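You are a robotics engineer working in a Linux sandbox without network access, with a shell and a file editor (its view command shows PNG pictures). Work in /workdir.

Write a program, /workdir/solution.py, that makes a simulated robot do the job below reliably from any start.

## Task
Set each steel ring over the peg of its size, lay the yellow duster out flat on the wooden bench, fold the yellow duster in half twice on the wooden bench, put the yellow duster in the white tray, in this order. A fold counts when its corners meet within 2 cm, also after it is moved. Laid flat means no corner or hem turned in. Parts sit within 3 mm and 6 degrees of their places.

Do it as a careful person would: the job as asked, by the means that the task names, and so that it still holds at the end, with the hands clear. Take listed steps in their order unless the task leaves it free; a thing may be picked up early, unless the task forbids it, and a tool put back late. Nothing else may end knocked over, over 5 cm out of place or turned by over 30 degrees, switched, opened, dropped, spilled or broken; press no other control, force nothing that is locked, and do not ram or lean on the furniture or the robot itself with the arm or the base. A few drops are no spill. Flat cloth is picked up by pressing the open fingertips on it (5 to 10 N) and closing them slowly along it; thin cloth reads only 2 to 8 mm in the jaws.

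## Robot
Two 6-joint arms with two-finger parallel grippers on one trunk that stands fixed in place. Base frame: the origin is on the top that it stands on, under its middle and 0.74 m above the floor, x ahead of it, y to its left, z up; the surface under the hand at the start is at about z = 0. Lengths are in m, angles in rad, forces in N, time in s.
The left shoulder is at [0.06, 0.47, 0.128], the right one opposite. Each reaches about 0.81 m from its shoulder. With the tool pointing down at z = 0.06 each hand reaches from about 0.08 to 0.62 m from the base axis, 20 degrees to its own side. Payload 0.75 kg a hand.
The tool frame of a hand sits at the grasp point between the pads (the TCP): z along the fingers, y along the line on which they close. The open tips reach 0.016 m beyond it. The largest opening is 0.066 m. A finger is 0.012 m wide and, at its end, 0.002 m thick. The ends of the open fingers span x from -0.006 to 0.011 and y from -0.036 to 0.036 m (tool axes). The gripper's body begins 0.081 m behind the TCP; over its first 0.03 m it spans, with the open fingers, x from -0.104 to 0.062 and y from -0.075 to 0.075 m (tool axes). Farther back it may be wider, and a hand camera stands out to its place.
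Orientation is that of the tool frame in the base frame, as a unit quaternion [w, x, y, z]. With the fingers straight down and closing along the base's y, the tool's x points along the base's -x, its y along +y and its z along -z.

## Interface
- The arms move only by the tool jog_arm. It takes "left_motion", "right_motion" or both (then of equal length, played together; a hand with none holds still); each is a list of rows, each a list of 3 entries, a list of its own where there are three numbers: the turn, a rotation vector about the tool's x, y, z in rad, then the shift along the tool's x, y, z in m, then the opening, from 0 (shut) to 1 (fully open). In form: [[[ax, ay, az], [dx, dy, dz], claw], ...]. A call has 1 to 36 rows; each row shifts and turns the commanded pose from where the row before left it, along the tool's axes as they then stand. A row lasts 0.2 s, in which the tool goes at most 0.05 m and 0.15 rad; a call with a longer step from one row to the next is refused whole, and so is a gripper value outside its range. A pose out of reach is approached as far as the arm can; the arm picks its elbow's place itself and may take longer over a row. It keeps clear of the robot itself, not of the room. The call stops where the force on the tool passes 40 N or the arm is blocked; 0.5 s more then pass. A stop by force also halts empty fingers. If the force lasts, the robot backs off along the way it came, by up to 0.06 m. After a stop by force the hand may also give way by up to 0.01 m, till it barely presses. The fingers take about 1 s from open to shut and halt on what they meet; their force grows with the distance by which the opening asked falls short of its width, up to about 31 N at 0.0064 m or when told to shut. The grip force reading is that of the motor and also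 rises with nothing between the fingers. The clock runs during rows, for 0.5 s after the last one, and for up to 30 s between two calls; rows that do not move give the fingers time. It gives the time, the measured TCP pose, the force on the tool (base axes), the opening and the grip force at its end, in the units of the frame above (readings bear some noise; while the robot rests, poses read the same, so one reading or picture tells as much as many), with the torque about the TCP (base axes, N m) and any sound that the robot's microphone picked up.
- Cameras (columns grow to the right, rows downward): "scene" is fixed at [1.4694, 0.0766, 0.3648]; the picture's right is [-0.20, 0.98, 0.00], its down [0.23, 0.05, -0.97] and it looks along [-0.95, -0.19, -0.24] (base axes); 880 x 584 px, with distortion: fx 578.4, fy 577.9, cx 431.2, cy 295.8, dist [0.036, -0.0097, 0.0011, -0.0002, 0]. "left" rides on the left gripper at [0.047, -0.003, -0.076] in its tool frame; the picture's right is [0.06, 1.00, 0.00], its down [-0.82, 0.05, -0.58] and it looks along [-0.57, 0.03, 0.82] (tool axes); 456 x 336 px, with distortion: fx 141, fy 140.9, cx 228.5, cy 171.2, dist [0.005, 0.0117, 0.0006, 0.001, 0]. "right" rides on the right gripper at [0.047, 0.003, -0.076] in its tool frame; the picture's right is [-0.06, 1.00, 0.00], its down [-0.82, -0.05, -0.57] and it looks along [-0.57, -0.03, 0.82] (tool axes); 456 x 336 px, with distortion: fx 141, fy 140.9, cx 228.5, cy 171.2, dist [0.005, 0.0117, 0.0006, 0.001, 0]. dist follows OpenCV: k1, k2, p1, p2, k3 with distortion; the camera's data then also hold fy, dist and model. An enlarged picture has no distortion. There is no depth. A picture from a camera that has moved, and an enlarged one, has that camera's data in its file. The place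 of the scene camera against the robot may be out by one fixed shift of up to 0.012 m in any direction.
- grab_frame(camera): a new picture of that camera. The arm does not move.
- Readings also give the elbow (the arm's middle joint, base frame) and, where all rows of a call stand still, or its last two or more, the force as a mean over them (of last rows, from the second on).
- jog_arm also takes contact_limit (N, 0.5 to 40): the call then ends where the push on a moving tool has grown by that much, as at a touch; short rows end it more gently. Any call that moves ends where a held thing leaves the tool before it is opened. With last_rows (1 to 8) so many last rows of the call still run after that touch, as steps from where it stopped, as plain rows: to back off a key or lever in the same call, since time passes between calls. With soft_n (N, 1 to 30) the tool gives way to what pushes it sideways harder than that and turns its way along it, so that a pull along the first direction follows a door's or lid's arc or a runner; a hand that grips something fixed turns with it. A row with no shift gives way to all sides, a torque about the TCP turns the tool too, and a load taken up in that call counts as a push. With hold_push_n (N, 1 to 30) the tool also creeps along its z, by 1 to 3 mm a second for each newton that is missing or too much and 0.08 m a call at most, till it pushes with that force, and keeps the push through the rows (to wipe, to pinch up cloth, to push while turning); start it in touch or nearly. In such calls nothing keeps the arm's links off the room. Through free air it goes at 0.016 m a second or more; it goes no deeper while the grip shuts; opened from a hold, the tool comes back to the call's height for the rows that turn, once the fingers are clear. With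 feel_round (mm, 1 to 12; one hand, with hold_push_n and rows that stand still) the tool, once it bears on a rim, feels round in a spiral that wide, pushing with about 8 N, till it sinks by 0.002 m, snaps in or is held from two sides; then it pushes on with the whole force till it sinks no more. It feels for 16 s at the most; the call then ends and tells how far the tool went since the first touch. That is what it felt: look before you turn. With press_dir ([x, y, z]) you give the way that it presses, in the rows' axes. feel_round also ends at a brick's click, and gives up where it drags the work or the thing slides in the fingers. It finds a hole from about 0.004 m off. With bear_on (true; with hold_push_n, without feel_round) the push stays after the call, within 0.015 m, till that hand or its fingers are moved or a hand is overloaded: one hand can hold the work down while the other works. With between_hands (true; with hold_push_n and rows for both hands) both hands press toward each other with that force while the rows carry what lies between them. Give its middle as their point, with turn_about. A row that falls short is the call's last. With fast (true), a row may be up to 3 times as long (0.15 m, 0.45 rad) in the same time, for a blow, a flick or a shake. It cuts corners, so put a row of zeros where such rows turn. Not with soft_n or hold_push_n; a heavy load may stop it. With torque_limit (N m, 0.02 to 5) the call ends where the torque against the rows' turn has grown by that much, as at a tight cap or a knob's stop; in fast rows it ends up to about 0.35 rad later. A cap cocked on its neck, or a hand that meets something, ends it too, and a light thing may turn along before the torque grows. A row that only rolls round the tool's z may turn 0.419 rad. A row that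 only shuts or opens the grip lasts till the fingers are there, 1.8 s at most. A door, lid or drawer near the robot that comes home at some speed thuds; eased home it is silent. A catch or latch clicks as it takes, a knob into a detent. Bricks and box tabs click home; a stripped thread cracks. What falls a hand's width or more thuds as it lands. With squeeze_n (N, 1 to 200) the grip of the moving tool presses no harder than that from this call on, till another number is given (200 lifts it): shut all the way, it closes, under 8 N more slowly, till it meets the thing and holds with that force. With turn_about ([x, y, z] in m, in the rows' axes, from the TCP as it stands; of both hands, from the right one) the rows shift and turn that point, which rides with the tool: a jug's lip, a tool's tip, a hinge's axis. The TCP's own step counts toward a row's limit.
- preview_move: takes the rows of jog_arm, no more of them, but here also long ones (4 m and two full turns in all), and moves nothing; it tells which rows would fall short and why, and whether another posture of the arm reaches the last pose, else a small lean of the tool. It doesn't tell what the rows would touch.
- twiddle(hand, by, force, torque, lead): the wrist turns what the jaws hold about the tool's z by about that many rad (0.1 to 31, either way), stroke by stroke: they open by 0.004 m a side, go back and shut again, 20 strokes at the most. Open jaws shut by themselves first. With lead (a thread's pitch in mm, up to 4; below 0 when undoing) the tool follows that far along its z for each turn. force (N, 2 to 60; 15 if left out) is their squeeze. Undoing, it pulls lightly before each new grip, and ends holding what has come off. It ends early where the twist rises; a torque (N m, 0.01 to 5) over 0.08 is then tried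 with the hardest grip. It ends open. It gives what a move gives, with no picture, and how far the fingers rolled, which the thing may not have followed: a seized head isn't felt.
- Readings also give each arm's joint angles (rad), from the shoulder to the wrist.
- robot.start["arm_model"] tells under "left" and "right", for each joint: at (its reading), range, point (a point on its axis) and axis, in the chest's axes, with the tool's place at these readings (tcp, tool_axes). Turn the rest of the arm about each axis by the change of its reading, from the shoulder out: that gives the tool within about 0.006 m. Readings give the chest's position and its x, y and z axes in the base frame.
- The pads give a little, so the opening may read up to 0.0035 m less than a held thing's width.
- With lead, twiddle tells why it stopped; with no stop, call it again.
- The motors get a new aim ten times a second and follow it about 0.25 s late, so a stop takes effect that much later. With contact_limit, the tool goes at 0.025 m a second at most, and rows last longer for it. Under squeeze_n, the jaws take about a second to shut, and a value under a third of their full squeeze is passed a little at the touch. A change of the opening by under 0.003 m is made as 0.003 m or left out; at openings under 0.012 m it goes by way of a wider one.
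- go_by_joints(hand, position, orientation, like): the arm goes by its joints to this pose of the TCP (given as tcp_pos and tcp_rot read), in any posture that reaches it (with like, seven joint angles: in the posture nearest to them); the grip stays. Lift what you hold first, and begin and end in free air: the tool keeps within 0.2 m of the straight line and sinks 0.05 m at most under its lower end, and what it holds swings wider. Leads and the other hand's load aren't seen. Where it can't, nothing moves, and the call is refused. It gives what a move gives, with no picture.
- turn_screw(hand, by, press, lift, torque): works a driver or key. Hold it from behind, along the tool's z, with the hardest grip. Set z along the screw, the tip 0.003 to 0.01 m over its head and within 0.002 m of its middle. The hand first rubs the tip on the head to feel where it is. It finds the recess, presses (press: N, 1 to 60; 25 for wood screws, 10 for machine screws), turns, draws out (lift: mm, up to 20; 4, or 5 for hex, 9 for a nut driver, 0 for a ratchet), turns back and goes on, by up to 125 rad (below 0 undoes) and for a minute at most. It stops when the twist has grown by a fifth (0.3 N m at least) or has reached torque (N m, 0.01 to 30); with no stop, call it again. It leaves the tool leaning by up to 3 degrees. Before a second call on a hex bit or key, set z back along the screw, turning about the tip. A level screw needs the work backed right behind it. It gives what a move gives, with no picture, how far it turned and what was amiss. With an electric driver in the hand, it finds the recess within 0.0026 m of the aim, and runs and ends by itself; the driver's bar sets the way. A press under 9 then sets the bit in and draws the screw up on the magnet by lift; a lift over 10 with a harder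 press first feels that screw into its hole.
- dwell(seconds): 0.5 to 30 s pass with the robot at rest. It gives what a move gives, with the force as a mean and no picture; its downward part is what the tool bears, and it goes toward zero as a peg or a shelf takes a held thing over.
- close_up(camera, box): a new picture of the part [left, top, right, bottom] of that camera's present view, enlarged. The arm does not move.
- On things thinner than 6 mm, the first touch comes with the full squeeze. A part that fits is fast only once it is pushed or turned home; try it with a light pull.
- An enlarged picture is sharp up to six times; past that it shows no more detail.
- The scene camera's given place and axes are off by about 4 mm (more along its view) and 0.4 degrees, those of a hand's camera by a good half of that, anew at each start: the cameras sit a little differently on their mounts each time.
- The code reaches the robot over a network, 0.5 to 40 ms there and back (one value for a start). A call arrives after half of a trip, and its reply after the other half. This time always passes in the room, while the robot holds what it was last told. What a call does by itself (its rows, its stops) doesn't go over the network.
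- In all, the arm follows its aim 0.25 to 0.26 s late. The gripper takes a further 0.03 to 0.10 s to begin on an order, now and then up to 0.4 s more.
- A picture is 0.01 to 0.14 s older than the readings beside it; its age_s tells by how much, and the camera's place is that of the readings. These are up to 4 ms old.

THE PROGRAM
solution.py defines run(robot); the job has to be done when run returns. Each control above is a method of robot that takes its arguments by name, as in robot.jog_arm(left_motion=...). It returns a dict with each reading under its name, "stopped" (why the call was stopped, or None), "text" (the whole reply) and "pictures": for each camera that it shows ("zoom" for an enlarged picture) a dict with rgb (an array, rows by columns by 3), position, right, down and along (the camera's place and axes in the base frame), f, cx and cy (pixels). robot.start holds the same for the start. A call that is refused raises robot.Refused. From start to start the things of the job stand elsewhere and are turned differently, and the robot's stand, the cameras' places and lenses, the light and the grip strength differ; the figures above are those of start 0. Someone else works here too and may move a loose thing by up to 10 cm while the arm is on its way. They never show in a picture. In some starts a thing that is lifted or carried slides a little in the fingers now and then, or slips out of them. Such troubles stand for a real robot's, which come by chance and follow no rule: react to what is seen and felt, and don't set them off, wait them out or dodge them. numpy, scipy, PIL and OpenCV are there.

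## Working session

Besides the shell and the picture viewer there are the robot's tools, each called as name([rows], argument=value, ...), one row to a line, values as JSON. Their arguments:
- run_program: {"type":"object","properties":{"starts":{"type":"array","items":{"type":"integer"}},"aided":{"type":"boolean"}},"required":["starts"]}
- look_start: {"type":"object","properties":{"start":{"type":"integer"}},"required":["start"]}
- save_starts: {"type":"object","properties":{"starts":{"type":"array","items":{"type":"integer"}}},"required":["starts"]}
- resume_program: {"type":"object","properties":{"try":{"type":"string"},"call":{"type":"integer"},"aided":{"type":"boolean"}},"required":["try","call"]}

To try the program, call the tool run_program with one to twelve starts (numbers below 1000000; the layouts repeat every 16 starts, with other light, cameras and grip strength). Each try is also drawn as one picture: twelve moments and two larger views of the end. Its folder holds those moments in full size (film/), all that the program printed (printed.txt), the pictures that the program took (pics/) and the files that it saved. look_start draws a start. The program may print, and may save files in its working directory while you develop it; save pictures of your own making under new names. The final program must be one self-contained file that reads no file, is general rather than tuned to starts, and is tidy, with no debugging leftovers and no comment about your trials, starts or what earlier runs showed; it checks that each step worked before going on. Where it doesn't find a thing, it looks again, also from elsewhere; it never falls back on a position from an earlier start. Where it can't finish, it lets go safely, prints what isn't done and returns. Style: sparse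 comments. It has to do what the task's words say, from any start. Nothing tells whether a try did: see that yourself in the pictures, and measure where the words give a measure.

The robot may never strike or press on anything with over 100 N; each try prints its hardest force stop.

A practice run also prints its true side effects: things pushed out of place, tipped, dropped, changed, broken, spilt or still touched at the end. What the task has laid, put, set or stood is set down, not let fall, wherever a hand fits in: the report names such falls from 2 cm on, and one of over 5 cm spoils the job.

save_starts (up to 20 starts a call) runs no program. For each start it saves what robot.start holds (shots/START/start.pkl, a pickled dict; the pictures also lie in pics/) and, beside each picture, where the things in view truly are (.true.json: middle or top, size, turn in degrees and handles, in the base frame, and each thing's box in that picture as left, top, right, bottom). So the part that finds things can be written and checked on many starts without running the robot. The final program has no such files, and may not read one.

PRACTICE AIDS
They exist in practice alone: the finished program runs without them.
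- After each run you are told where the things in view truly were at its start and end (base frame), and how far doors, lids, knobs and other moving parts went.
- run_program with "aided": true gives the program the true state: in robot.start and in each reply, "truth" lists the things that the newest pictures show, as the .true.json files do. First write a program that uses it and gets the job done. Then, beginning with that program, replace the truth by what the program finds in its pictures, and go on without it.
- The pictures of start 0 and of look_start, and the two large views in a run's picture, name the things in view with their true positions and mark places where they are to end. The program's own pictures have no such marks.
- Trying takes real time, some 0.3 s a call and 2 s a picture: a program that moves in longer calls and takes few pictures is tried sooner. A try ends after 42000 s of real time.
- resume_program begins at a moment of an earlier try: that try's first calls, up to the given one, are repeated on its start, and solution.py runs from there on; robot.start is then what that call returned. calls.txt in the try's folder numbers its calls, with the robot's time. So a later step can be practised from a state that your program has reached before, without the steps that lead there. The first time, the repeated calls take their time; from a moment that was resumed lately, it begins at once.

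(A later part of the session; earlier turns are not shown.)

```bash
cd /workdir && cat src/cloth.py
```

```text
NEAR = 0.15
AHEAD, LEFT = level(0.0), level(np.pi / 2)
LOOKOUTS = ((0.3, 0.1), (0.55, 0.1), (0.5, 0.35), (0.4, -0.15))
HOLDS = 0.0008
STYLES = {"plain": (0.008, [(0.0, 0.06)]), "wipe": (0.009, [(0.022, 0.003), (0.03, 0.055)]),
          "long": (0.009, [(0.04, 0.0), (0.048, 0.055)]), "topple": (0.018, [(0.015, -0.004), (0.036, -0.012), (0.04, 0.05)])}


def across(hand, corner, forward):
    """The yaw that closes the jaws along a corner's middle line and points most nearly forward."""
    yaws = heading(corner.inward) + np.array([0.5, -0.5]) * np.pi
    return max(yaws, key=lambda yaw: level(yaw) @ forward - 9 * (abs(wrap(yaw - hand.bearing(corner.tip))) > 2.6))


def tips_at(hand, point, yaw, tilt=0.0, roll=0.0, give=BOTH):
    """A pose with the lower edge of the fingertips at the point."""
    pose = hand.pose(np.array(point), yaw, tilt, TIP * UP, 0.006, roll, give)
    return moved(pose, -axes_of(pose)[:, 0] * np.clip(0.025 * pose[4], -0.005, 0.005))


def over(hand, corner, forward, depth, lean=0.0):
    """A pose with the fingertips that far inside a corner, the outer one lower by the lean."""
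    yaw = across(hand, corner, forward)
    roll = lean * np.sign(level(yaw + np.pi / 2) @ corner.inward)
    return tips_at(hand, corner.tip + depth * corner.inward, yaw, 0.0, roll, give=TILT)


def strain(hand, corner, forward):
    """How far the tool has to tilt to pinch a corner."""
    with suppress(Trouble):
        if norm((corner.tip - hand.shoulder)[:2]) > 0.21:
            return abs(over(hand, corner, forward, 0.01)[4])
    return np.pi


class Duster:
    """Lays the duster flat, folds it twice and puts it in the tray."""

    def __init__(self, body, survey, stand):
        self.body, self.survey, self.stand = body, survey, stand
        self.lane = stand[1] + 0.375
        self.spot = np.array([0.46, self.lane, 0.0])
        self.floor = {hand: 0.001 for hand in body.hands}
        self.depth = {}
        self.folds = 0
        self.smoothed = False
        self.lays = 0
        self.failures = 0
        self.hung_by = None
        self.tray = None
        self.done = False

    def run(self):
        for _ in range(50):
            try:
                self.step(self.overview())
                self.failures = 0
            except Trouble as trouble:
                self.failures += 1
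                pass  # PRINT
                log('TROUBLE', trouble)  # dev
                self.let_go()
            if self.done:
                return

    def step(self, sheet):
        size = sides(sheet.frame())
        dev_sheet(self, sheet)  # dev
        if sheet.area > 0.9 and size.min() > 0.27 and self.failures < 2:
            self.folds = 0
            self.smooth(sheet)
        elif self.folds == 1 and size[0] < 0.19 and size[1] < 0.33 and sheet.area > 0.36 and self.failures < 2:
            self.second_fold(sheet)
        elif self.folds == 2 and size.max() < 0.21 and sheet.area > 0.17 and self.failures < 2:
            if self.in_tray(sheet.outline, 0.012).all():
                self.done = True
            elif self.in_tray(sheet.outline, 0.03).any():
                self.spread(sheet)
            else:
                self.stow(sheet)
        else:
            self.spread(sheet)

    def smooth(self, sheet):
        """Irons blunt corners, turns the duster over if they stay blunt, and folds it once it lies flat."""
        left, right = self.body.hands
        corners = self.measure(sheet)
        slack = max(0, self.lays - V['lays'])
        blunt = [index for index, corner in enumerate(corners) if corner.flaw > V['blunt'] + 2 * slack]
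        straight = (sheet.area > 0.955 - 0.01 * slack and sides(corners).min() > 0.279 - 0.003 * slack
                    and max(sheet.hem(side).max() for side in range(4)) < 0.009 + 0.002 * slack)
        if blunt and not self.smoothed:
            self.smoothed = True
            for index in blunt:
                self.iron((right, left)[index // 2], corners[index])
        elif not straight:
            self.spread(sheet)
        elif blunt:
            self.lay_again(corners[2], corners[1])
        else:
            self.first_fold(sheet, corners)

    def ground(self, points):
        """Height of what lies under the duster there: the bench, the red board, or the rings on their stand."""
        x, y = np.moveaxis(points[..., :2] - self.stand[:2], -1, 0)
        return np.select([(y > 0.21) | ((x < -0.07) & (y > -0.07)), y > 0.075], [0.0, BOARD], PEG_TOP)

    def look(self, spot, distance):
        hand = self.body.left
        pose = hand.pose(spot, -np.pi / 2, 0.0, eye(distance, 0.13), give=BOTH)
        self.bring(hand, pose, 0.1, grip=JAW, hold=1)
        return self.body.picture(hand, spot, 0.75 / distance)

    def bring(self, hand, pose, height, **options):
        """Travels with one hand; the other gets out of the way unless it holds the duster."""
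        if self.body.other(hand).grip > 0.1:
            self.part()
            self.body.alone(hand, pose, height, **options)
        else:
            self.body.travel({hand: pose}, height, **options)

    def part(self):
        """Draws the right hand off sideways where the two stand too close to turn."""
        left, right = self.body.hands
        gap = at(right.aim - left.aim, 0.0)
        if norm(gap) < 0.2:
            lifted = moved(right.aim, 0.02 * unit(gap) + max(0.0, 0.08 - right.aim[2]) * UP)
            self.body.move({right: [lifted, moved(lifted, -0.22 * LEFT)]})

    def overview(self):
        DEV['tag'] = f'over{self.folds}'  # dev
        for spot in (self.spot, *(at(place, 0.0) for place in LOOKOUTS)):
            with suppress(Trouble):
                for distance in ((0.5, 0.44, 0.32)[self.folds], 0.5, 0.53):
                    sheet = Sheet(self.look(spot, distance), spot, 0.3, 0.002 + 0.002 * self.folds)
                    spot = self.spot = sheet.middle
                    if sheet.whole:
                        break
                return sheet
        raise Trouble("the duster is not to be seen")

    def inspect(self, guesses):
        """Looks straight down on {hand: corner}; gives (hand, sheet, corner) for each that shows."""
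        body, found = self.body, []
        poses = {hand: hand.pose(guess.tip, -hand.sign * np.pi / 2, spot=eye(0.2, 0.05), give=BOTH) for hand, guess in guesses.items()}
        for hand, guess in guesses.items():
            other = body.other(hand)
            body.travel({hand: poses[hand], other: moved(poses[other], 0.07 * other.sign * LEFT)}, grip=JAW, hold=1)
            DEV['tag'] = f'inspect{self.folds}'  # dev
            centre = guess.tip + 0.03 * guess.inward
            sheet = Sheet(body.picture(hand, centre, 2.0), centre, 0.1, 0.002 + 0.002 * self.folds)
            found.append((hand, sheet, sheet.square(guess)))
        return [sighting for sighting in found if sighting[2]]

    def measure(self, sheet):
        """The four corners by a close look at each; the two views of them also tell the arms' errors."""
        left, right = self.body.hands
        rough, marks, flaws = sheet.squared(), {}, {}
        for indices in ({right: 1, left: 2}, {right: 0, left: 3}):
            for hand, close, corner in self.inspect({hand: rough[index] for hand, index in indices.items()}):
                index = indices[hand]
                marks[index], flaws[index] = Mark(np.r_[at(corner.tip, sheet.z), 0.0], sheet.z, 0.001), corner.flaw
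                self.survey.add(close.view, marks[index], at(corner.tip, sheet.z))
                if rough[index].flaw < 99:
                    self.survey.add(sheet.view, marks[index], at(rough[index].tip, sheet.z))
        self.survey.solve()
        corners = [Corner(marks[index].place, guess.edges, flaws[index]) if index in marks else Corner(guess.tip, guess.edges, 99.0)
                   for index, guess in enumerate(rough)]
        dev_measure(self, sheet, rough, corners)  # dev
        return corners

    def follow(self, legs, **options):
        """Moves the hands that hold the duster along a list of {hand: pose}."""
        for _ in range(3):
            if self.body.move({hand: [leg[hand] for leg in legs] for hand in legs[0]}, **options):
                return
            if self.body.stopped:
                break
            nearest = np.argmin([sum(norm((hand.now - pose)[:3]) for hand, pose in leg.items()) for leg in legs])
            legs = legs[nearest + 1:] or legs[-1:]
        raise Trouble("the duster slipped or an arm was held up")

    def sags(self):
        return {hand: np.clip(hand.aim[2] - hand.now[2], -0.005, 0.02) for hand in self.body.hands}

    def let_go(self):
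        """Clears the empty hands away, lowers what the others hold and opens them."""
        body = self.body
        holding = [hand for hand in body.hands if hand.grip < 0.1]
        middle = np.mean([hand.tips for hand in holding or body.hands], 0)
        if holding and middle[2] > 0.075:
            with suppress(Trouble):
                for hand in set(body.hands) - set(holding):
                    body.travel({hand: hand.rest})
            shift = at(np.clip(middle[:2] - [0.7 * middle[2], 0], [0.2, self.lane - 0.1], [0.42, self.lane + 0.15]) - middle[:2], 0.0)
            with suppress(Trouble):
                self.follow([{hand: tips_at(hand, at(hand.tips + shift, 0.04), hand.aim[3], min(0.3, hand.aim[4])) for hand in holding}])
            self.spot = at(middle + shift, 0.0) + 0.08 * AHEAD
        with suppress(Trouble):
            if holding:
                body.move({hand: hand.aim for hand in holding}, grip=0.03)
            for hand in body.hands:
                body.rise(hand, 0.08)
            self.part()
            if body.right.aim[1] > -0.3:
                body.travel({body.right: body.right.rest}, grip=JAW)

    def take(self, corners, forward, opening=0.033, aside=0.0):
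        """Looks closely at {hand: corner} and pinches each, or the place that far along its edge."""
        body, seen, places = self.body, dict(corners), {}
        for attempt in range(3):
            looks = {}
            for hand, corner in corners.items():
                place = corner.beside(forward[hand], aside)
                centre = (place.tip + corner.tip) / 2 + 0.015 * place.inward
                looks[hand] = centre, hand.pose(centre, across(hand, place, forward[hand]), spot=eye(0.19 + aside, 0.17 + aside), give=BOTH)
            if len(looks) == 1:
                self.bring(hand, looks[hand][1], 0.09, grip=JAW, hold=1)
            else:
                body.travel({hand: pose for hand, (centre, pose) in looks.items()}, grip=JAW, hold=1)
            for hand, corner in corners.items():
                DEV['tag'] = f"take {DEV['step']}"  # dev
                sheet = Sheet(body.picture(hand, looks[hand][0], 2.0), corner.beside(forward[hand], aside).tip, 0.12)
                seen[hand] = sheet.near(corner.tip, 0.045)
                if seen[hand] is None:
                    raise Trouble("a corner of the duster is not where it was")
                dev_tip(hand, corner, seen[hand])  # dev
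                places[hand] = sheet.beside(seen[hand], forward[hand], aside)
            self.pinch({hand: places[hand] for hand in corners}, forward, opening, opening - 0.004, 0.0013, 6.5 + 1.5 * attempt)
            corners = {hand: seen[hand] for hand in corners if hand.width < HOLDS}
            if not corners:
                return seen
            opening += 0.004
        body.move({hand: hand.aim for hand in corners}, grip=0.03)
        raise Trouble("the duster cannot be pinched there")

    def press(self, poses, opening, layers, push):
        """Sets the open fingertips down at {hand: pose} until they push that hard."""
        body = self.body
        body.ease({hand: moved(pose, (0.008 + 0.003 * layers) * UP) for hand, pose in poses.items()}, 0.003, grip=opening)
        body.move({hand: moved(hand.aim, (pose[2] + 0.001 * layers + self.floor[hand] - hand.now[2]) * UP)
                   for hand, pose in poses.items()}, speed=0.04)
        for _ in range(6):
            light = [hand for hand in poses if hand.force[2] < push]
            if light:
                body.move({hand: moved(hand.aim, -(push + 2.0 - max(2.0, hand.force[2])) / 2700 * UP) for hand in light})
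        DEV['info'] = {hand: f'off {((hand.now - pose)[:3] * 1000).round(1)} roll {(hand.now - pose)[5] * 1000:.0f}/{pose[5] * 1000:.0f} tilt {pose[4]:.2f} F {hand.force[2]}' for hand, pose in poses.items()}  # dev

    def stroke(self, paths, openings):
        """Works the jaws slowly while the hands, from where they press, move as {hand: poses} do."""
        tracks = {hand: [(hand.aim + pose - path[0], opening / JAW) for pose, opening in zip(path, openings)]
                  for hand, path in paths.items()}
        if not self.body.play({hand: track[1:] + 2 * track[-1:] for hand, track in tracks.items()}):
            self.body.move({hand: hand.aim for hand in paths}, grip=openings[-1])

    def pinch(self, corners, forward, opening, depth, step, push):
        """Pushes the duster's edge up with the outer finger, which stands a step lower, shuts that far inside, and lifts."""
        openings = np.linspace(opening, 0.0, int(opening / 0.006) + 2)
        paths = {hand: [over(hand, corner, forward[hand], np.interp(width, (0, opening), (depth, opening / 2 - 0.004)), lean=step / max(width, 0.028))
                        for width in openings] for hand, corner in corners.items()}
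        self.press({hand: path[0] for hand, path in paths.items()}, opening, 1 + 2 * self.folds, push)
        for hand, path in paths.items():
            self.depth[hand] = 0.65 * opening
            if not self.folds:
                self.floor[hand] = np.clip(hand.now[2] - path[0][2] - 0.0003, self.floor[hand] - 0.006, self.floor[hand] + 0.002)
        self.stroke(paths, openings)
        lead = 0.0 if self.folds else 0.025
        self.body.move({hand: [moved(hand.aim, 0.016 * UP + lead / 6 * corner.inward), moved(hand.aim, 0.05 * UP + lead * corner.inward)]
                        for hand, corner in corners.items()}, speed=0.1)
        for hand in paths: dev_pinch(self.body, hand, opening, f'step {step * 1000:.1f} ' + DEV['info'][hand])  # dev

    def gather(self, hand, point, yaw, opening):
        """Pinches up what lies under the open fingers."""
        pose = tips_at(hand, point, yaw, give=TILT)
        self.body.alone(hand, moved(pose, 0.06 * UP), 0.1)
        self.press({hand: pose}, opening, 4, 8.0 * (point[2] < PEG_TOP))
        self.stroke({hand: [pose] * 11}, np.linspace(opening, 0.0, 11))
        self.body.shift(hand, 0.06 * UP, speed=0.08)
        dev_pinch(self.body, hand, opening, DEV['info'][hand])  # dev
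        if hand.width < HOLDS:
            raise Trouble("the duster cannot be pinched there")

    def set_down(self, poses, outward, style):
        """Lowers what the hands hold to just over {hand: pose}, opens them and tips the raised edge over outward."""
< truncated lines 287-307 >
...).round(), round(corner.flaw), DEV['info'][hand], hand.force, 'roll', round(hand.now[5], 3), round(path[-1][5], 3))  # dev
        dev_tamp(self.body, hand, corner)  # dev
        self.body.shift(hand, 0.05 * UP, speed=0.1)

    def spread(self, sheet):
        left, right = self.body.hands
        folded, self.folds = self.folds, 0
        pairs, free = [], [corner for corner in sheet.corners if not self.ground(corner.tip)]
        for ours, theirs in permutations(free, 2):
            hem, length = unit(ours.tip - theirs.tip), norm(ours.tip - theirs.tip)
            facing = min((theirs.edges @ hem).max(), (ours.edges @ -hem).max())
            if 0.24 < length < 0.31 and hem[1] > -0.1 and facing > 0.9 and max(ours.flaw, theirs.flaw) < 4.8:
                cost = ours.flaw + theirs.flaw + 100 * max(0.0, SIDE - 0.005 - length) + 2 * (1 - hem[1]) - 4 * (ours.tip + theirs.tip)[0]
                if (max(strain(left, ours, -hem), strain(right, theirs, hem)) < 0.6
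                        and room(left.balls(over(left, ours, -hem, 0.03)), right.balls(over(right, theirs, hem, 0.03))) > 0.01):
                    pairs.append((cost, ours, theirs))
        if pairs and self.failures < 2 and not folded:
            self.lay_again(*min(pairs, key=lambda pair: pair[0])[1:])
            return
        hung_by, self.hung_by = self.hung_by, None
        toward = level(left.bearing(sheet.middle))
        corners = [corner for corner in free if strain(left, corner, toward) < 0.5 and corner.flaw < 9]
        if not corners or folded or self.failures % 3 == 2 or self.in_tray(sheet.outline, 0.03).any():
            self.shake_out(sheet)
            return

        def cost(corner):
            reach = max(0.0, norm(corner.tip - left.shoulder) - 0.42)
            return corner.flaw + 30 * reach - (15 * norm(corner.tip - sheet.middle) if hung_by is None else 70 * norm(corner.tip - hung_by))

        corner = min(corners, key=cost)
        DEV['step'] = 'first'  # dev
        aside = corner.flaw < 4 and sheet.area > 0.36 and not self.failures
        self.take({left: corner}, {left: toward}, *((0.042, 0.05) if aside else (0.036,)))
        self.trail(left)
        self.open_up()

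    def lay_again(self, ours, theirs):
        left, right = self.body.hands
        hem = unit(ours.tip - theirs.tip)
        DEV['step'] = 'pair'  # dev
        seen = self.take({left: ours, right: theirs}, {left: -hem, right: hem})
        self.lay_out(norm(seen[left].tip - seen[right].tip))

    def shake_out(self, sheet):
        """Hangs the duster up by its middle, so that a corner comes to show."""
        point = sheet.deepest(self.ground)
        hand = self.body.left if norm((point - self.body.left.shoulder)[:2]) < 0.62 else self.body.right
        DEV['step'] = 'middle'  # dev
        self.gather(hand, point, hand.bearing(point), 0.055)
        if self.in_tray(sheet.outline, 0.03).any():
            self.follow([{hand: tips_at(hand, at(point, 0.33), hand.aim[3])}])
        self.trail(hand)
        self.let_go()

    def open_up(self):
        """Takes the corner that trails from the left hand, then its neighbour, and lays the duster out."""
        body, (left, right) = self.body, self.body.hands
        DEV['step'], DEV['tag'] = 'trail', 'trail'  # dev
        spot = at(left.tips, 0.0) - 0.32 * LEFT
        body.travel({right: right.pose(spot, np.pi / 2, 0.0, eye(0.33, 0.1), give=BOTH)}, grip=JAW)
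        sheet = Sheet(body.picture(right, spot, 1.8), spot, 0.24)
        dev_cloth('trail')  # dev
        corner = min(sheet.corners, key=lambda corner: corner.flaw - 70 * norm(corner.tip - left.tips), default=None)
        if corner is None or norm(corner.tip - left.tips) < 0.27 or strain(right, corner, level(0.5)) > 0.6:
            log('SHORT')  # dev
            self.let_go()
            return
        corner = self.take({right: corner}, {right: level(0.5)})[right]
        self.hung_by = None
        width = min(0.375, norm(corner.tip - left.tips) - 0.012)
        yaw = np.clip(right.aim[3], -0.3, 0.8)
        self.drape(width, min(0.26, SIDE ** 2 / (width + 0.03) - 0.011), {left: (-1.2, -1.57), right: (yaw, yaw)})
        body.move({left: left.aim}, grip=0.03)

        DEV['step'], DEV['tag'] = 'apex', 'apex'  # dev
        spot = self.spot = np.array([0.3, self.lane, 0.0])
        sheet = Sheet(self.look(spot, 0.42), spot, 0.25)
        dev_cloth('apex')  # dev
        held = at(right.tips, 0.0)
        corners = [corner for corner in sheet.corners if 0.19 < norm(corner.tip - held) < 0.3 and corner.tip[0] > NEAR + 0.09]
        corner = min(corners, key=lambda corner: corner.flaw - 30 * corner.tip[0], default=None)
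        if corner is None:
            raise Trouble("no second corner shows")
        corner = self.take({left: corner}, {left: unit(held - corner.tip)})[left]
        self.lay_out(norm(corner.tip - held) + 0.018)

    def trail(self, hand):
        """Lets the duster hang from one hand and draws it out on the bench, so that a corner trails."""
        yaw = -hand.sign * np.pi / 2
        start = hand.tips
        path = [((start[0] + 0.27) / 2, start[1], 0.2, 0.3), (0.27, -0.11 * hand.sign, 0.425, 1.0), (0.26, -0.125 * hand.sign, 0.4, 1.0),
                (0.25, 0.02 * hand.sign, 0.34, 0.7), (0.25, 0.2 * hand.sign, 0.19, 0.5), (0.25, 0.38 * hand.sign, 0.04, 0.4)]
        if hand is self.body.right:
            path = path[:3] + [(0.25, 0.0, 0.2, 0.5), (0.25, -0.1, 0.04, 0.3)]
        self.follow([{hand: tips_at(hand, point[:3], yaw, point[3])} for point in path], speed=0.2)
        self.hung_by = at(hand.tips, 0.0)
        self.spot = self.hung_by - 0.13 * hand.sign * LEFT

    def drape(self, width, length, yaws):
        """Hangs the duster between the hands and draws it down on the bench toward the robot."""
        def both(x, z, share, tilt):
            return {hand: tips_at(hand, (x, self.lane + hand.sign * width / 2, z + sags[hand] * (1 - share) * x / start),
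                                  np.interp(share, (0, 1), yaws[hand]), tilt * abs(np.sin(yaws[hand][0]))) for hand in yaws}

        knee = NEAR + length - 0.07
        start, sags = knee + 0.24, dict.fromkeys(yaws, 0.0)
        middle = np.mean([hand.tips[0] for hand in yaws])
        self.follow([both((middle + 0.35) / 2, 0.16, 0, 0.3), both(knee + 0.05, length + 0.06, 0, 0.7),
                     both(start, length + 0.05, 0, 0.9)], hold=1)
        dev_hang(self.body)  # dev
        sags = self.sags()
        self.follow([both(start - 0.01, length + 0.013, 0, 0.9), both(knee + 0.06, length - 0.018, 0, 0.75), both(knee, length - 0.047, 0.15, 0.65),
                     both((knee + NEAR) / 2 + 0.01, length / 2 - 0.005, 0.55, 0.4), both(NEAR + 0.025, 0.035, 1, 0.1)], speed=0.15)

    def lay_out(self, hem):
        """Lays the duster out from two corners that were seen that far apart."""
        left, right = self.body.hands
        inset = sum(self.depth.values()) / np.sqrt(2)
        width = min(SIDE - 0.002, hem + 0.055) - inset
        self.drape(width, SIDE - 0.007, {left: (-1.15, -2.3), right: (1.15, 2.3)})
        corners = {hand: Corner((NEAR, self.lane + hand.sign * (width + inset) / 2), [AHEAD, -hand.sign * LEFT]) for hand in (left, right)}
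        self.set_down({hand: tips_at(hand, corner.tip + self.depth[hand] * corner.inward, across(hand, corner, -hand.sign * LEFT))
                       for hand, corner in corners.items()},
                      {hand: -corner.inward for hand, corner in corners.items()}, V['down0'])
        self.spot = np.array([NEAR + SIDE / 2, self.lane, 0.0])
        self.lays, self.smoothed = self.lays + 1, False
        for hand, sheet, corner in self.inspect(corners)[::-1]:
            dev_cloth('laid')  # dev
            self.iron(hand, corner)

    def first_fold(self, sheet, corners):
        left, right = self.body.hands
        DEV['step'] = 'fold1'  # dev
        self.crease({left: halving(sheet, corners, 2), right: halving(sheet, corners, 0)}, V['open1'], V['bias1'])
        end = np.array([0.18, 0.045, 0.0])
        self.hang(end, unit(end - [0.45, self.lane, 0.0]), V['open1'], V['down1'])

    def second_fold(self, sheet):
        left, right = self.body.hands
        corners = self.measure(sheet)
        DEV['step'] = 'fold2'  # dev
        if max(corner.flaw for corner in corners) >= 99:
            raise Trouble("a corner of the duster is not where it was")
        places = {left: halving(sheet, corners, 1) + 0.003 * LEFT, right: halving(sheet, corners, 3) + 0.003 * LEFT}
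        self.crease(places, V['open2'], V['bias2'])
        self.hang(np.array([0.24, -0.075, 0.0]), -LEFT, V['open2'], V['down2'])

    def crease(self, places, opening, bias):
        """Pinches up a ridge at {hand: place}. Close together, the hands stand back to back and lean apart."""
        body, (left, right) = self.body, self.body.hands
        line = places[left] - places[right]
        if norm(line) < 0.065:
            raise Trouble("the folded duster is too narrow")
        close = norm(line) < 0.23
        tilt = next(tilt for tilt in np.arange(0.1 * close, 1.0, 0.02) if 0.062 * np.cos(tilt) - 0.097 * np.sin(tilt) < norm(line) / 2 - 0.01)
        yaws = {hand: heading(hand.sign * (line if close else -line)) for hand in places}
        places = {hand: tips_at(hand, place, yaws[hand], -tilt, bias * np.sin(yaws[hand] - hand.bearing(place)), TILT) for hand, place in places.items()}
        if close:
            body.travel({hand: np.r_[hand.rest[:3], pose[3:]] for hand, pose in places.items()})
        body.travel({hand: moved(pose, 0.04 * UP) for hand, pose in places.items()}, grip=opening)
        if close: dev_trials(self, places, opening)  # dev
        self.press(places, opening, 1 + self.folds, V['push'])
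        dev_ridge(body, 'before', False)  # dev
        openings = np.linspace(opening, 0.0, int(opening / 0.004) + 1)
        if close: self.stroke({hand: [pose] * 6 for hand, pose in places.items()}, openings[:6]); dev_ridge(body, 'mid', True); openings = openings[5:]  # dev
        self.stroke({hand: [pose] * len(openings) for hand, pose in places.items()}, openings)
        dev_ridge(body, 'after', True)  # dev
        body.move({hand: moved(hand.aim, 0.06 * UP) for hand in places}, speed=0.08)
        for hand in places: dev_pinch(self.body, hand, opening, DEV['info'][hand])  # dev
        if min(left.width, right.width) < HOLDS:
            raise Trouble("the duster cannot be pinched there")

    def hang(self, end, way, opening, style):
        """Lifts the ridge until both halves hang, and draws them down on the bench that way, the fold leading."""
        left, right = self.body.hands
        middle, half = at(left.tips + right.tips, 0.0) / 2, at(left.tips - right.tips, 0.0) / 2
        swing = (heading(way) - heading(half)) % np.pi - np.pi / 2
        length, grips = (SIDE - opening) / 2 + 0.009, {hand: hand.aim[3:5] for hand in (left, right)}
        sags = dict.fromkeys(grips, 0.0)

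        def both(point, z, share=1.0):
            return {hand: hand.pose(at(point + hand.sign * turn(share * swing * UP) @ half, z + sags[hand] * (z > 0.02)),
                                    yaw + share * swing, tilt, TIP * UP, 0.01, give=ROLL) for hand, (yaw, tilt) in grips.items()}

        self.follow([both(middle, length + 0.04, 0.0), both(end - 0.29 * way, length + 0.04)], speed=0.12, hold=2)
        dev_hang(self.body)  # dev
        sags = self.sags()
        self.follow([both(end - run * way, z) for run, z in ((0.275, length + 0.011), (0.2, length + 0.001), (0.125, length - 0.009),
                                                             (0.08, length - 0.03), (0.02, 0.04))], speed=0.12)
        self.set_down(both(end, 0.001 + 0.002 * self.folds), dict.fromkeys(grips, way), style)
        self.folds += 1
        self.spot = end - 0.06 * way

    def in_tray(self, points, margin):
        if self.tray is None:
            return np.zeros(len(points), bool)
        return abs((points - self.tray[:3]) @ turn(self.tray[3] * UP)).max(1) < TRAY + margin

    def see_tray(self):
        DEV['tag'] = 'tray'  # dev
        for place in ((0.55, self.lane + 0.25), (0.45, 0.42), (0.55, 0.1)):
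            spot = at(place, 0.0)
            self.tray = find_tray(self.look(spot, 0.42), spot, 0.3)
            if self.tray is not None:
                return
        raise Trouble("the tray is not to be seen")

    def nip(self, corner, z=0.0):
        """Shuts the left hand's jaws across the packet's open corner, so that they hold all four tips."""
        hand, yaw = self.body.left, heading(-corner.inward)
        centre = corner.tip + 0.025 * corner.inward
        self.bring(hand, hand.pose(corner.tip, yaw, spot=eye(0.2, 0.14), give=BOTH), 0.1, grip=JAW, hold=1)
        DEV['tag'] = 'take stow'  # dev
        corner = Sheet(self.body.picture(hand, centre, 2.0), centre, 0.1, z + 0.005).square(corner)
        if corner is None:
            raise Trouble("a corner of the duster is not where it was")
        dev_nip(self, corner, 'before')  # dev
        pose = tips_at(hand, at(corner.tip + (corner.flaw / 1000 + V['nip']) * corner.inward, z), yaw, give=TILT)
        self.press({hand: pose}, JAW, 3, V['nip push'])
        self.stroke({hand: [pose] * 15}, np.linspace(JAW, 0.0, 15))
        dev_nip(self, corner, 'shut')  # dev
        self.body.shift(hand, 0.022 * UP, speed=0.08)
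        dev_pinch(self.body, hand, JAW, DEV['info'][hand])  # dev
        if hand.width < HOLDS:
            raise Trouble("the duster cannot be pinched there")

    def stow(self, sheet):
        """Tows the packet by its four corners along the bench and in over a corner of the tray."""
        hand = self.body.left
        self.see_tray()
        DEV['step'] = 'stow'  # dev
        corner = sheet.squared()[2]
        self.nip(corner)
        way = level(self.tray[3] + np.pi / 4 + np.pi / 2 * np.round((heading(self.tray[:3] - corner.tip) - self.tray[3] - np.pi / 4) / (np.pi / 2)))
        start = (hand.tips - self.tray[:3]) @ way
        path = [at(hand.tips, 0.025)] + [at(self.tray[:3] + run * way, z + self.floor[hand])
                                         for run, z in ((-0.31, 0.028), (-0.23, 0.035), (-0.18, 0.055), (-0.06, 0.055), (0.06, 0.035)) if run > start + 0.04]
        tail, legs = at(hand.tips, 0.0) + 0.12 * corner.inward, []
        for first, last in zip(path, path[1:]):
            for point in np.linspace(first, last, int(norm(last - first) / 0.02) + 2)[1:]:
                tail = at(point, 0.0) + 0.12 * unit(tail - at(point, 0.0))
                legs.append({hand: tips_at(hand, point, heading(point - tail))})
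        self.follow(legs[:-8], speed=0.11); dev_hang(self.body); legs = legs[-8:]  # dev
        self.follow(legs, speed=0.11)
        self.set_down({hand: tips_at(hand, at(self.tray[:3] + 0.08 * way, 0.001), heading(way))}, {hand: way}, 'plain')
        self.spot = self.tray[:3]
        dev_again(self, way)  # dev
```

```bash
cd /workdir && sed -n 283,312p src/cloth.py && cat src/dev.py
```

```text
            raise Trouble("the duster cannot be pinched there")

    def set_down(self, poses, outward, style):
        """Lowers what the hands hold to just over {hand: pose}, opens them and tips the raised edge over outward."""
        body = self.body
        lift, legs = STYLES[style]
        poses = {hand: moved(pose, (lift + self.floor[hand]) * UP - 0.55 * lift * outward[hand]) for hand, pose in poses.items()}
        self.follow([{hand: moved(pose, 0.012 * UP) for hand, pose in poses.items()}], speed=0.12)
        self.follow([{hand: moved(pose, (hand.aim - hand.now)[:3]) for hand, pose in poses.items()}], speed=0.08)
        dev_down(body, poses)  # dev
        body.move({hand: hand.aim for hand in poses}, grip=0.014 + max(hand.width for hand in poses))
        legs = [{hand: moved(hand.aim, run * outward[hand] + rise * UP) for hand in poses} for run, rise in legs]
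        body.move({hand: [leg[hand] for leg in legs] for hand in poses}, speed=0.08)

    def iron(self, hand, corner):
        """Pins the duster with one finger, skims the other out over a corner and presses its tip flat."""
        DEV['step'] = 'iron'  # dev
        steps = [(width, -V['skim']) for width in np.linspace(0.012, 0.055, 7)]
        for width in V['tamps']:
            steps += 2 * [(width, -V['skim'])] + V['dwell'] * [(width, V['tamp'])]
        path = [over(hand, corner, level(hand.bearing(corner.tip)), 0.068 - width / 2, lean) for width, lean in steps]
        self.bring(hand, moved(path[0], 0.04 * UP), 0.07, grip=steps[0][0])
        self.press({hand: path[0]}, steps[0][0], 1, 5.0)
        self.stroke({hand: path}, [width for width, lean in steps])
        log('IRON', hand.side, (corner.tip[:2] * 1000).round(), round(corner.flaw), DEV['info'][hand], hand.force, 'roll', round(hand.now[5], 3), round(path[-1][5], 3))  # dev
        dev_tamp(self.body, hand, corner)  # dev
        self.body.shift(hand, 0.05 * UP, speed=0.1)

    def spread(self, sheet):
        left, right = self.body.hands
import os, time, pickle, traceback
_LOG = open('log.txt', 'w', buffering=1)
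_T0 = time.time()
DEV = {'truth': None, 'pics': 0, 't': 0, 'tag': '', 'n': 0}
START = int(os.getcwd().split('start')[-1].split('_')[0])
NAMES = {'eight': 8, 'twelve': 12, 'sixteen': 16, 'twenty': 20, 'twenty-four': 24, 'thirty': 30}
def log(*a):
    with np.printoptions(precision=4, suppress=True, linewidth=220):
        print(*a, file=_LOG)
def dev_note(body, r, rows=None, options=None):
    dev_merge(r); dt = r['time'] - DEV['t']; DEV['t'] = r['time']; DEV['n'] += 1
    DEV['read'] = {k: v for k, v in r.items() if k not in ('pictures', 'truth', 'text')}
    if time.time() - _T0 > DEV.get('limit', 1e9): raise SystemExit
    extra = [l[:200] for l in r['text'].split('\n') if not l.startswith(('left_', 'right_', 'chest', 'time', 'left joints allow', 'right joints allow', 'stops so far', 'truth'))]
    s = f"  [{time.time()-_T0:.0f}s t={r['time']:.1f} #{DEV['n']}]"
    for h in body.hands:
        if rows is None or h.side + '_motion' in rows:
            a = h.aim; e = (h.now - a) * 1000
            s += f" {h.side[0].upper()} {np.round(a,3).tolist()} e {np.round(e[:3],1).tolist()}{np.round(e[3:]).astype(int).tolist()} F {h.force.tolist()} w {h.width*1000:.1f}"
    log(s, *extra)
    with open('moves.pkl', 'ab') as f:
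        pickle.dump(dict(r={k: v for k, v in r.items() if k not in ('pictures', 'truth')}, sent={h.side: h.sent for h in body.hands}, rows=rows, options=options), f)
def dev_truth(name):
    T = [t for t in (DEV['truth'] or []) if name in t['name']]
    return T[0] if T else None
def dev_ring(bore):
    T = [t for t in (DEV['truth'] or []) if 'setting ring' in t['name'] and NAMES[t['name'].split()[0]] == bore]
    return T[0] if T else None
def dev_peg(bore):
    T = dev_truth('ring stand')
    return None if T is None else at(T['centre'], PEG_TOP) + [PEG_PLACE[bore] - 0.12, 0, 0]
def dev_cloth(tag=''):
    T = dev_truth('yellow duster')
    if T is None: return None
    c = np.array(T['own_corners'])
    log('DUSTER', tag, 'open', T['lies_open'], 'top', T['top_z'], 'own', T['own_corners'], 'sides', np.linalg.norm(c-np.roll(c,-1,0),axis=1).round(3), 'diag', np.linalg.norm(c[:2]-c[2:],axis=1).round(3))
    return T
def dev_pic(reply, name, box, body):
    p = list(reply['pictures'].values())[0]
    dev_merge(reply); DEV['n'] += 1
    e = dict(cam=name, box=box, tag=DEV['tag'], pic=dict(p, rgb=None), truth=reply.get('truth'), t=DEV['t'], n=DEV['pics'],
             read=DEV.get('read'), png=cv2.imencode('.png', p['rgb'])[1].tobytes())
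    if name != 'scene': e['errors'] = getattr(body, name).errors.copy()
    with open('log.pkl', 'ab') as f: pickle.dump(e, f)
    log('  pic', DEV['pics'], name, DEV['tag']); DEV['pics'] += 1
def dev_merge(r):
    DEV['truth'] = list({t['name']: t for t in (DEV['truth'] or []) + (r.get('truth') or [])}.values())
def dev_marks(R):
    log('MARKS stand', R.stand.place if R.stand else None, {b: (((m.place[:3] - dev_ring(b)['centre'] - [0, 0, .007]) * 1000).round().tolist() if dev_ring(b) else m.place[:3].round(3).tolist()) for b, m in R.loose.items()})
    for h in R.body.hands: log('   errors', h.side, (h.errors * 1000).round(1))
def dev_grasp(hand, ring, pose):
    T = dev_ring(ring.bore)
    log('GRASP', hand.side, ring.bore, ring.middle, 'tilt', round(np.degrees(ring.tilt)), 'swing', round(np.degrees(pose[3] - hand.bearing(pose))), 'tool', round(np.degrees(pose[4])), *([] if not T else ['err', ((ring.middle - T['centre']) * 1000).round(1), T['tilt']]))
def dev_held(hand, held, ring, peg):
    T = dev_ring(ring.bore); P = dev_peg(ring.bore); seen = Held(hand, ring)
    log('HELD', ring.bore, 'score', round(ring.score, 2), 'was', (held.middle * 1000).round(1), round(np.degrees(held.tilt), 1), 'seen', (seen.middle * 1000).round(1), round(np.degrees(seen.tilt), 1), 'lean', np.degrees(ring.lean).round(1),
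        *([] if not T or P is None else ['relerr', ((ring.middle - peg - T['centre'] + P) * 1000).round(1), 'ringz', round((ring.middle[2] - T['centre'][2]) * 1000, 1), 'tilt', T['tilt']]))
def dev_over(R, hand, held, peg):
    T = dev_ring(held.bore); P = dev_peg(held.bore)
    if T and P is not None: log('OVER', held.bore, ((T['centre'] - P) * 1000).round(1), T['tilt'])
def dev_placed(view, ring, peg):
    T = dev_ring(ring.bore); P = dev_peg(ring.bore)
    log('PLACED', ring.bore, 'score', round(ring.score, 2), 'off', ((view.ground(view.project(ring.top), SEAT + THICK) - peg) * 1000).round(1)[:2], 'z', round(ring.top[2] * 1000, 1), 'tilt', round(np.degrees(ring.tilt), 1), *([] if not T or P is None else ['true', ((T['centre'] - P) * 1000).round(1), T['tilt']]))
def dev_scene(body, P, zoom, tag):
    ref = body.robot.start['pictures']['scene']; q = (np.array(P) - ref['position']) @ np.array([ref['right'], ref['down'], ref['along']]).T
    size = np.array(ref['rgb'].shape[1::-1]); c = np.clip(ref['f'] * q[:2] / q[2] + [ref['cx'], ref['cy']] - size / zoom / 2, 0, size - size / zoom)
    box = np.r_[c, c + size / zoom].astype(int).tolist(); DEV['tag'] = tag
    dev_pic(body.robot.close_up(camera='scene', box=box), 'scene', box, body)
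DEV.update(step='', lays=0)
V = {}
def dev_cloth(tag=''):
    T = dev_truth('yellow duster')
    if T is None: return None
    c = np.array(T['own_corners'])
    log('DUSTER', tag, 'open', T['lies_open'], 'top', T['top_z'], 'own', (c * 1000).round().astype(int).tolist(), 'sides', (np.linalg.norm(c-np.roll(c,-1,0),axis=1) * 1000).round().astype(int), 'diag', (np.linalg.norm(c[:2]-c[2:],axis=1) * 1000).round().astype(int))
    return T
def dev_sheet(D, sheet):
    c = sheet.squared()
    log('SHEET', f"t={DEV['t']:.0f} folds", D.folds, 'sm', int(D.smoothed), 'area %.3f' % sheet.area, sheet.whole, 'box', (sides(sheet.frame())[:2] * 1000).round(), 'sides', (sides(c) * 1000).round(), 'blunt', [round(float(k.flaw)) for k in c], 'all', [(int(k.tip[0] * 1000), int(k.tip[1] * 1000), round(float(k.flaw), 1)) for k in sheet.corners])
    dev_cloth('sheet')
    if D.folds == 2:
        DEV['tag'] = 'zoom2'; D.body.picture(D.body.left, c[2].tip + 0.015 * c[2].inward, 6.0)
    if D.folds or sheet.area > 0.9: dev_scene(D.body, sheet.middle, 2.6 + D.folds, f'state{D.folds}')
def dev_measure(D, sheet, rough, c):
    T = dev_truth('yellow duster'); P = np.array([k.tip for k in c]); extra = []
    if T and not D.folds:
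        o = np.array(T['own_corners']); o = o[[norm(o - p).argmin() for p in P]]; d = (P - o)[:, :2]
        extra = ['own', [int(norm(np.array(T['own_corners']) - p).argmin()) for p in P], 'z', (o[:, 2] * 1000).round().astype(int).tolist(), 'err', (d * 1000).round().astype(int).tolist()]
    log('MEASURE', D.folds, 'blunt', [round(float(k.flaw)) for k in c], 'sides', (sides(c) * 1000).round().astype(int).tolist(), 'dents', [round(sheet.hem(s).max() * 1000) for s in range(4)],
        'moved', ((P - [k.tip for k in rough])[:, :2] * 1000).round().astype(int).tolist(), *extra)
def dev_tamp(body, hand, corner):
    DEV['tag'] = 'tamp'; body.picture(hand, corner.tip + 0.01 * corner.inward, 2.0); T = dev_truth('yellow duster')
    if T: o = np.array(T['own_corners']); k = norm(o - corner.tip).argmin(); log('TAMP own', k, 'z', round(o[k, 2] * 1000))
def dev_tip(hand, guess, seen):
    log('TIP', DEV['tag'], hand.side, (guess.tip[:2] * 1000).round(), *([None] if seen is None else ['moved', ((seen.tip - guess.tip)[:2] * 1000).round(), 'in', round(np.degrees(heading(seen.inward))), 'flaw', round(seen.flaw, 1), seen.parts.round(1)]))
def dev_pinch(body, hand, opening, info):
    DEV['tag'] = 'up ' + DEV['step']; body.picture(hand, hand.tips - 0.03 * UP, 2.2)
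    log('PINCH', DEV['step'], hand.side, round(opening * 1000), info, 'w', round(hand.width * 1000, 1), 'OK' if hand.width > 0.0008 else 'FAIL')
    T = dev_truth('yellow duster')
    if T: log('   corners from tips', ((np.array(T['own_corners']) - hand.tips) * 1000).round().astype(int).tolist())
def dev_down(body, poses):
    for h, p in poses.items(): log('DOWN', DEV['step'], h.side, ((h.now - p)[:3] * 1000).round(1), h.force, 'w', round(h.width * 1000, 1))
    dev_scene(body, np.mean([h.tips for h in poses], 0) + [0.05, 0, 0], 3, 'down ' + DEV['step']); dev_cloth('down ' + DEV['step'])
def dev_hang(body):
    tag = DEV['tag']; dev_scene(body, np.mean([h.tips for h in body.hands if h.grip < 0.1], 0) - 0.13 * UP, 2.2, 'hang ' + DEV['step']); dev_cloth('hang ' + DEV['step']); DEV['tag'] = tag
def dev_ridge(body, tag, pics):
    L, R = body.hands
    if pics:
        for h in body.hands[:1 + (tag != 'mid')]: DEV['tag'] = f"ridge {DEV['step']} {tag}"; body.picture(h, h.tips, 1.0)
    T = dev_truth('yellow duster')
    if T is None: return
    u = unit(at(L.tips - R.tips, 0)); c = np.array(T['own_corners']) - (L.tips + R.tips) / 2
    log('RIDGE', DEV['step'], tag, 'along', (c @ u * 1000).round().astype(int).tolist(), 'across', (c @ np.cross(UP, u) * 1000).round().astype(int).tolist(), 'gap', round(norm(L.tips - R.tips) * 1000), 'M', DEV['read']['left_moment'], DEV['read']['right_moment'])
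def dev_spread():
    T = dev_truth('yellow duster')
    if T is None: return 0
    c = np.array(T['own_corners']); return norm((c[:, None] - c)[..., :2]).max()
def dev_nip(D, corner, tag):
    hand = D.body.left; DEV['tag'] = 'nip ' + tag
    if tag == 'shut': dev_scene(D.body, hand.tips, 6, 'nip shut')
    else: D.body.picture(hand, corner.tip + 0.015 * corner.inward, 4.5)
    T = dev_truth('yellow duster')
    if T is None: return
    c = np.array(T['own_corners']) - (hand.tips if tag == 'shut' else corner.tip)
    log('NIP', tag, 'flaw', round(corner.flaw), 'in', (c @ corner.inward * 1000).round().astype(int).tolist(), 'side', (c @ np.cross(UP, corner.inward) * 1000).round().astype(int).tolist(),
        'z', (np.array(T['own_corners'])[:, 2] * 1000).round().astype(int).tolist(), 'spread', round(dev_spread() * 1000), 'w', round(hand.width * 1000, 1), 'top', T['top_z'])
def dev_again(D, way):
    hand = D.body.left
    for k in range(2):
        guess = Corner(D.tray[:3] + 0.1 * way, [turn(0.75 * np.pi * UP) @ way, turn(-0.75 * np.pi * UP) @ way])
        D.bring(hand, hand.pose(guess.tip, heading(way), spot=eye(0.2, 0.14), give=BOTH), 0.1, grip=JAW, hold=1)
        DEV['tag'] = 'nip tray'; D.body.picture(hand, guess.tip - 0.03 * way, 2.0); dev_nip(D, guess, 'after'); dev_scene(D.body, D.tray[:3], 5, 'nip scene')
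        if k or not 0.018 < dev_spread() < 0.045 or DEV.get('once'): return
        DEV['step'] = 'again'; d = V['nip']; V['nip'] = d + 0.006
        try: D.nip(guess, 0.003)
        finally: V['nip'] = d
        D.body.shift(hand, -0.017 * UP, speed=0.06); D.body.move({hand: hand.aim}, grip=0.014 + hand.width); D.body.shift(hand, 0.06 * UP, speed=0.08)
def dev_trials(D, places, opening):
    T = dev_truth('yellow duster'); body = D.body
    if T is None: return
    c = np.array(T['own_corners']); bad = np.sort(norm(c[:, None] - c)[np.triu_indices(4, 1)])[1] > 0.024
    if not (bad or V.get('trials')): return
    tests = [(0.04, 8), (-0.02, 8), (0.02, 8), (0.0, 8), (0.06, 8), (0.02, 4), (0.02, 12)]
    for bias, push in (tests if bad else tests[:4])[::1 if START % 2 else -1]:
        poses = {h: np.r_[p[:5], bias] for h, p in places.items()}
        D.press(poses, opening, 2, push); DEV['tag'] = 'trial'; body.picture(body.left, body.left.tips, 1.0); dev_ridge(body, f'try_{bias}_{push}', False)
        D.stroke({h: [p] * 6 for h, p in poses.items()}, np.linspace(opening, opening - 0.02, 6)); body.picture(body.left, body.left.tips, 1.0); dev_ridge(body, 'tried', False)
        D.stroke({h: [p] * 4 for h, p in poses.items()}, np.linspace(opening - 0.02, opening, 4))
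        body.move({h: moved(h.aim, 0.03 * UP) for h in poses}, speed=0.1)
    body.picture(body.left, body.left.tips, 1.0)
```

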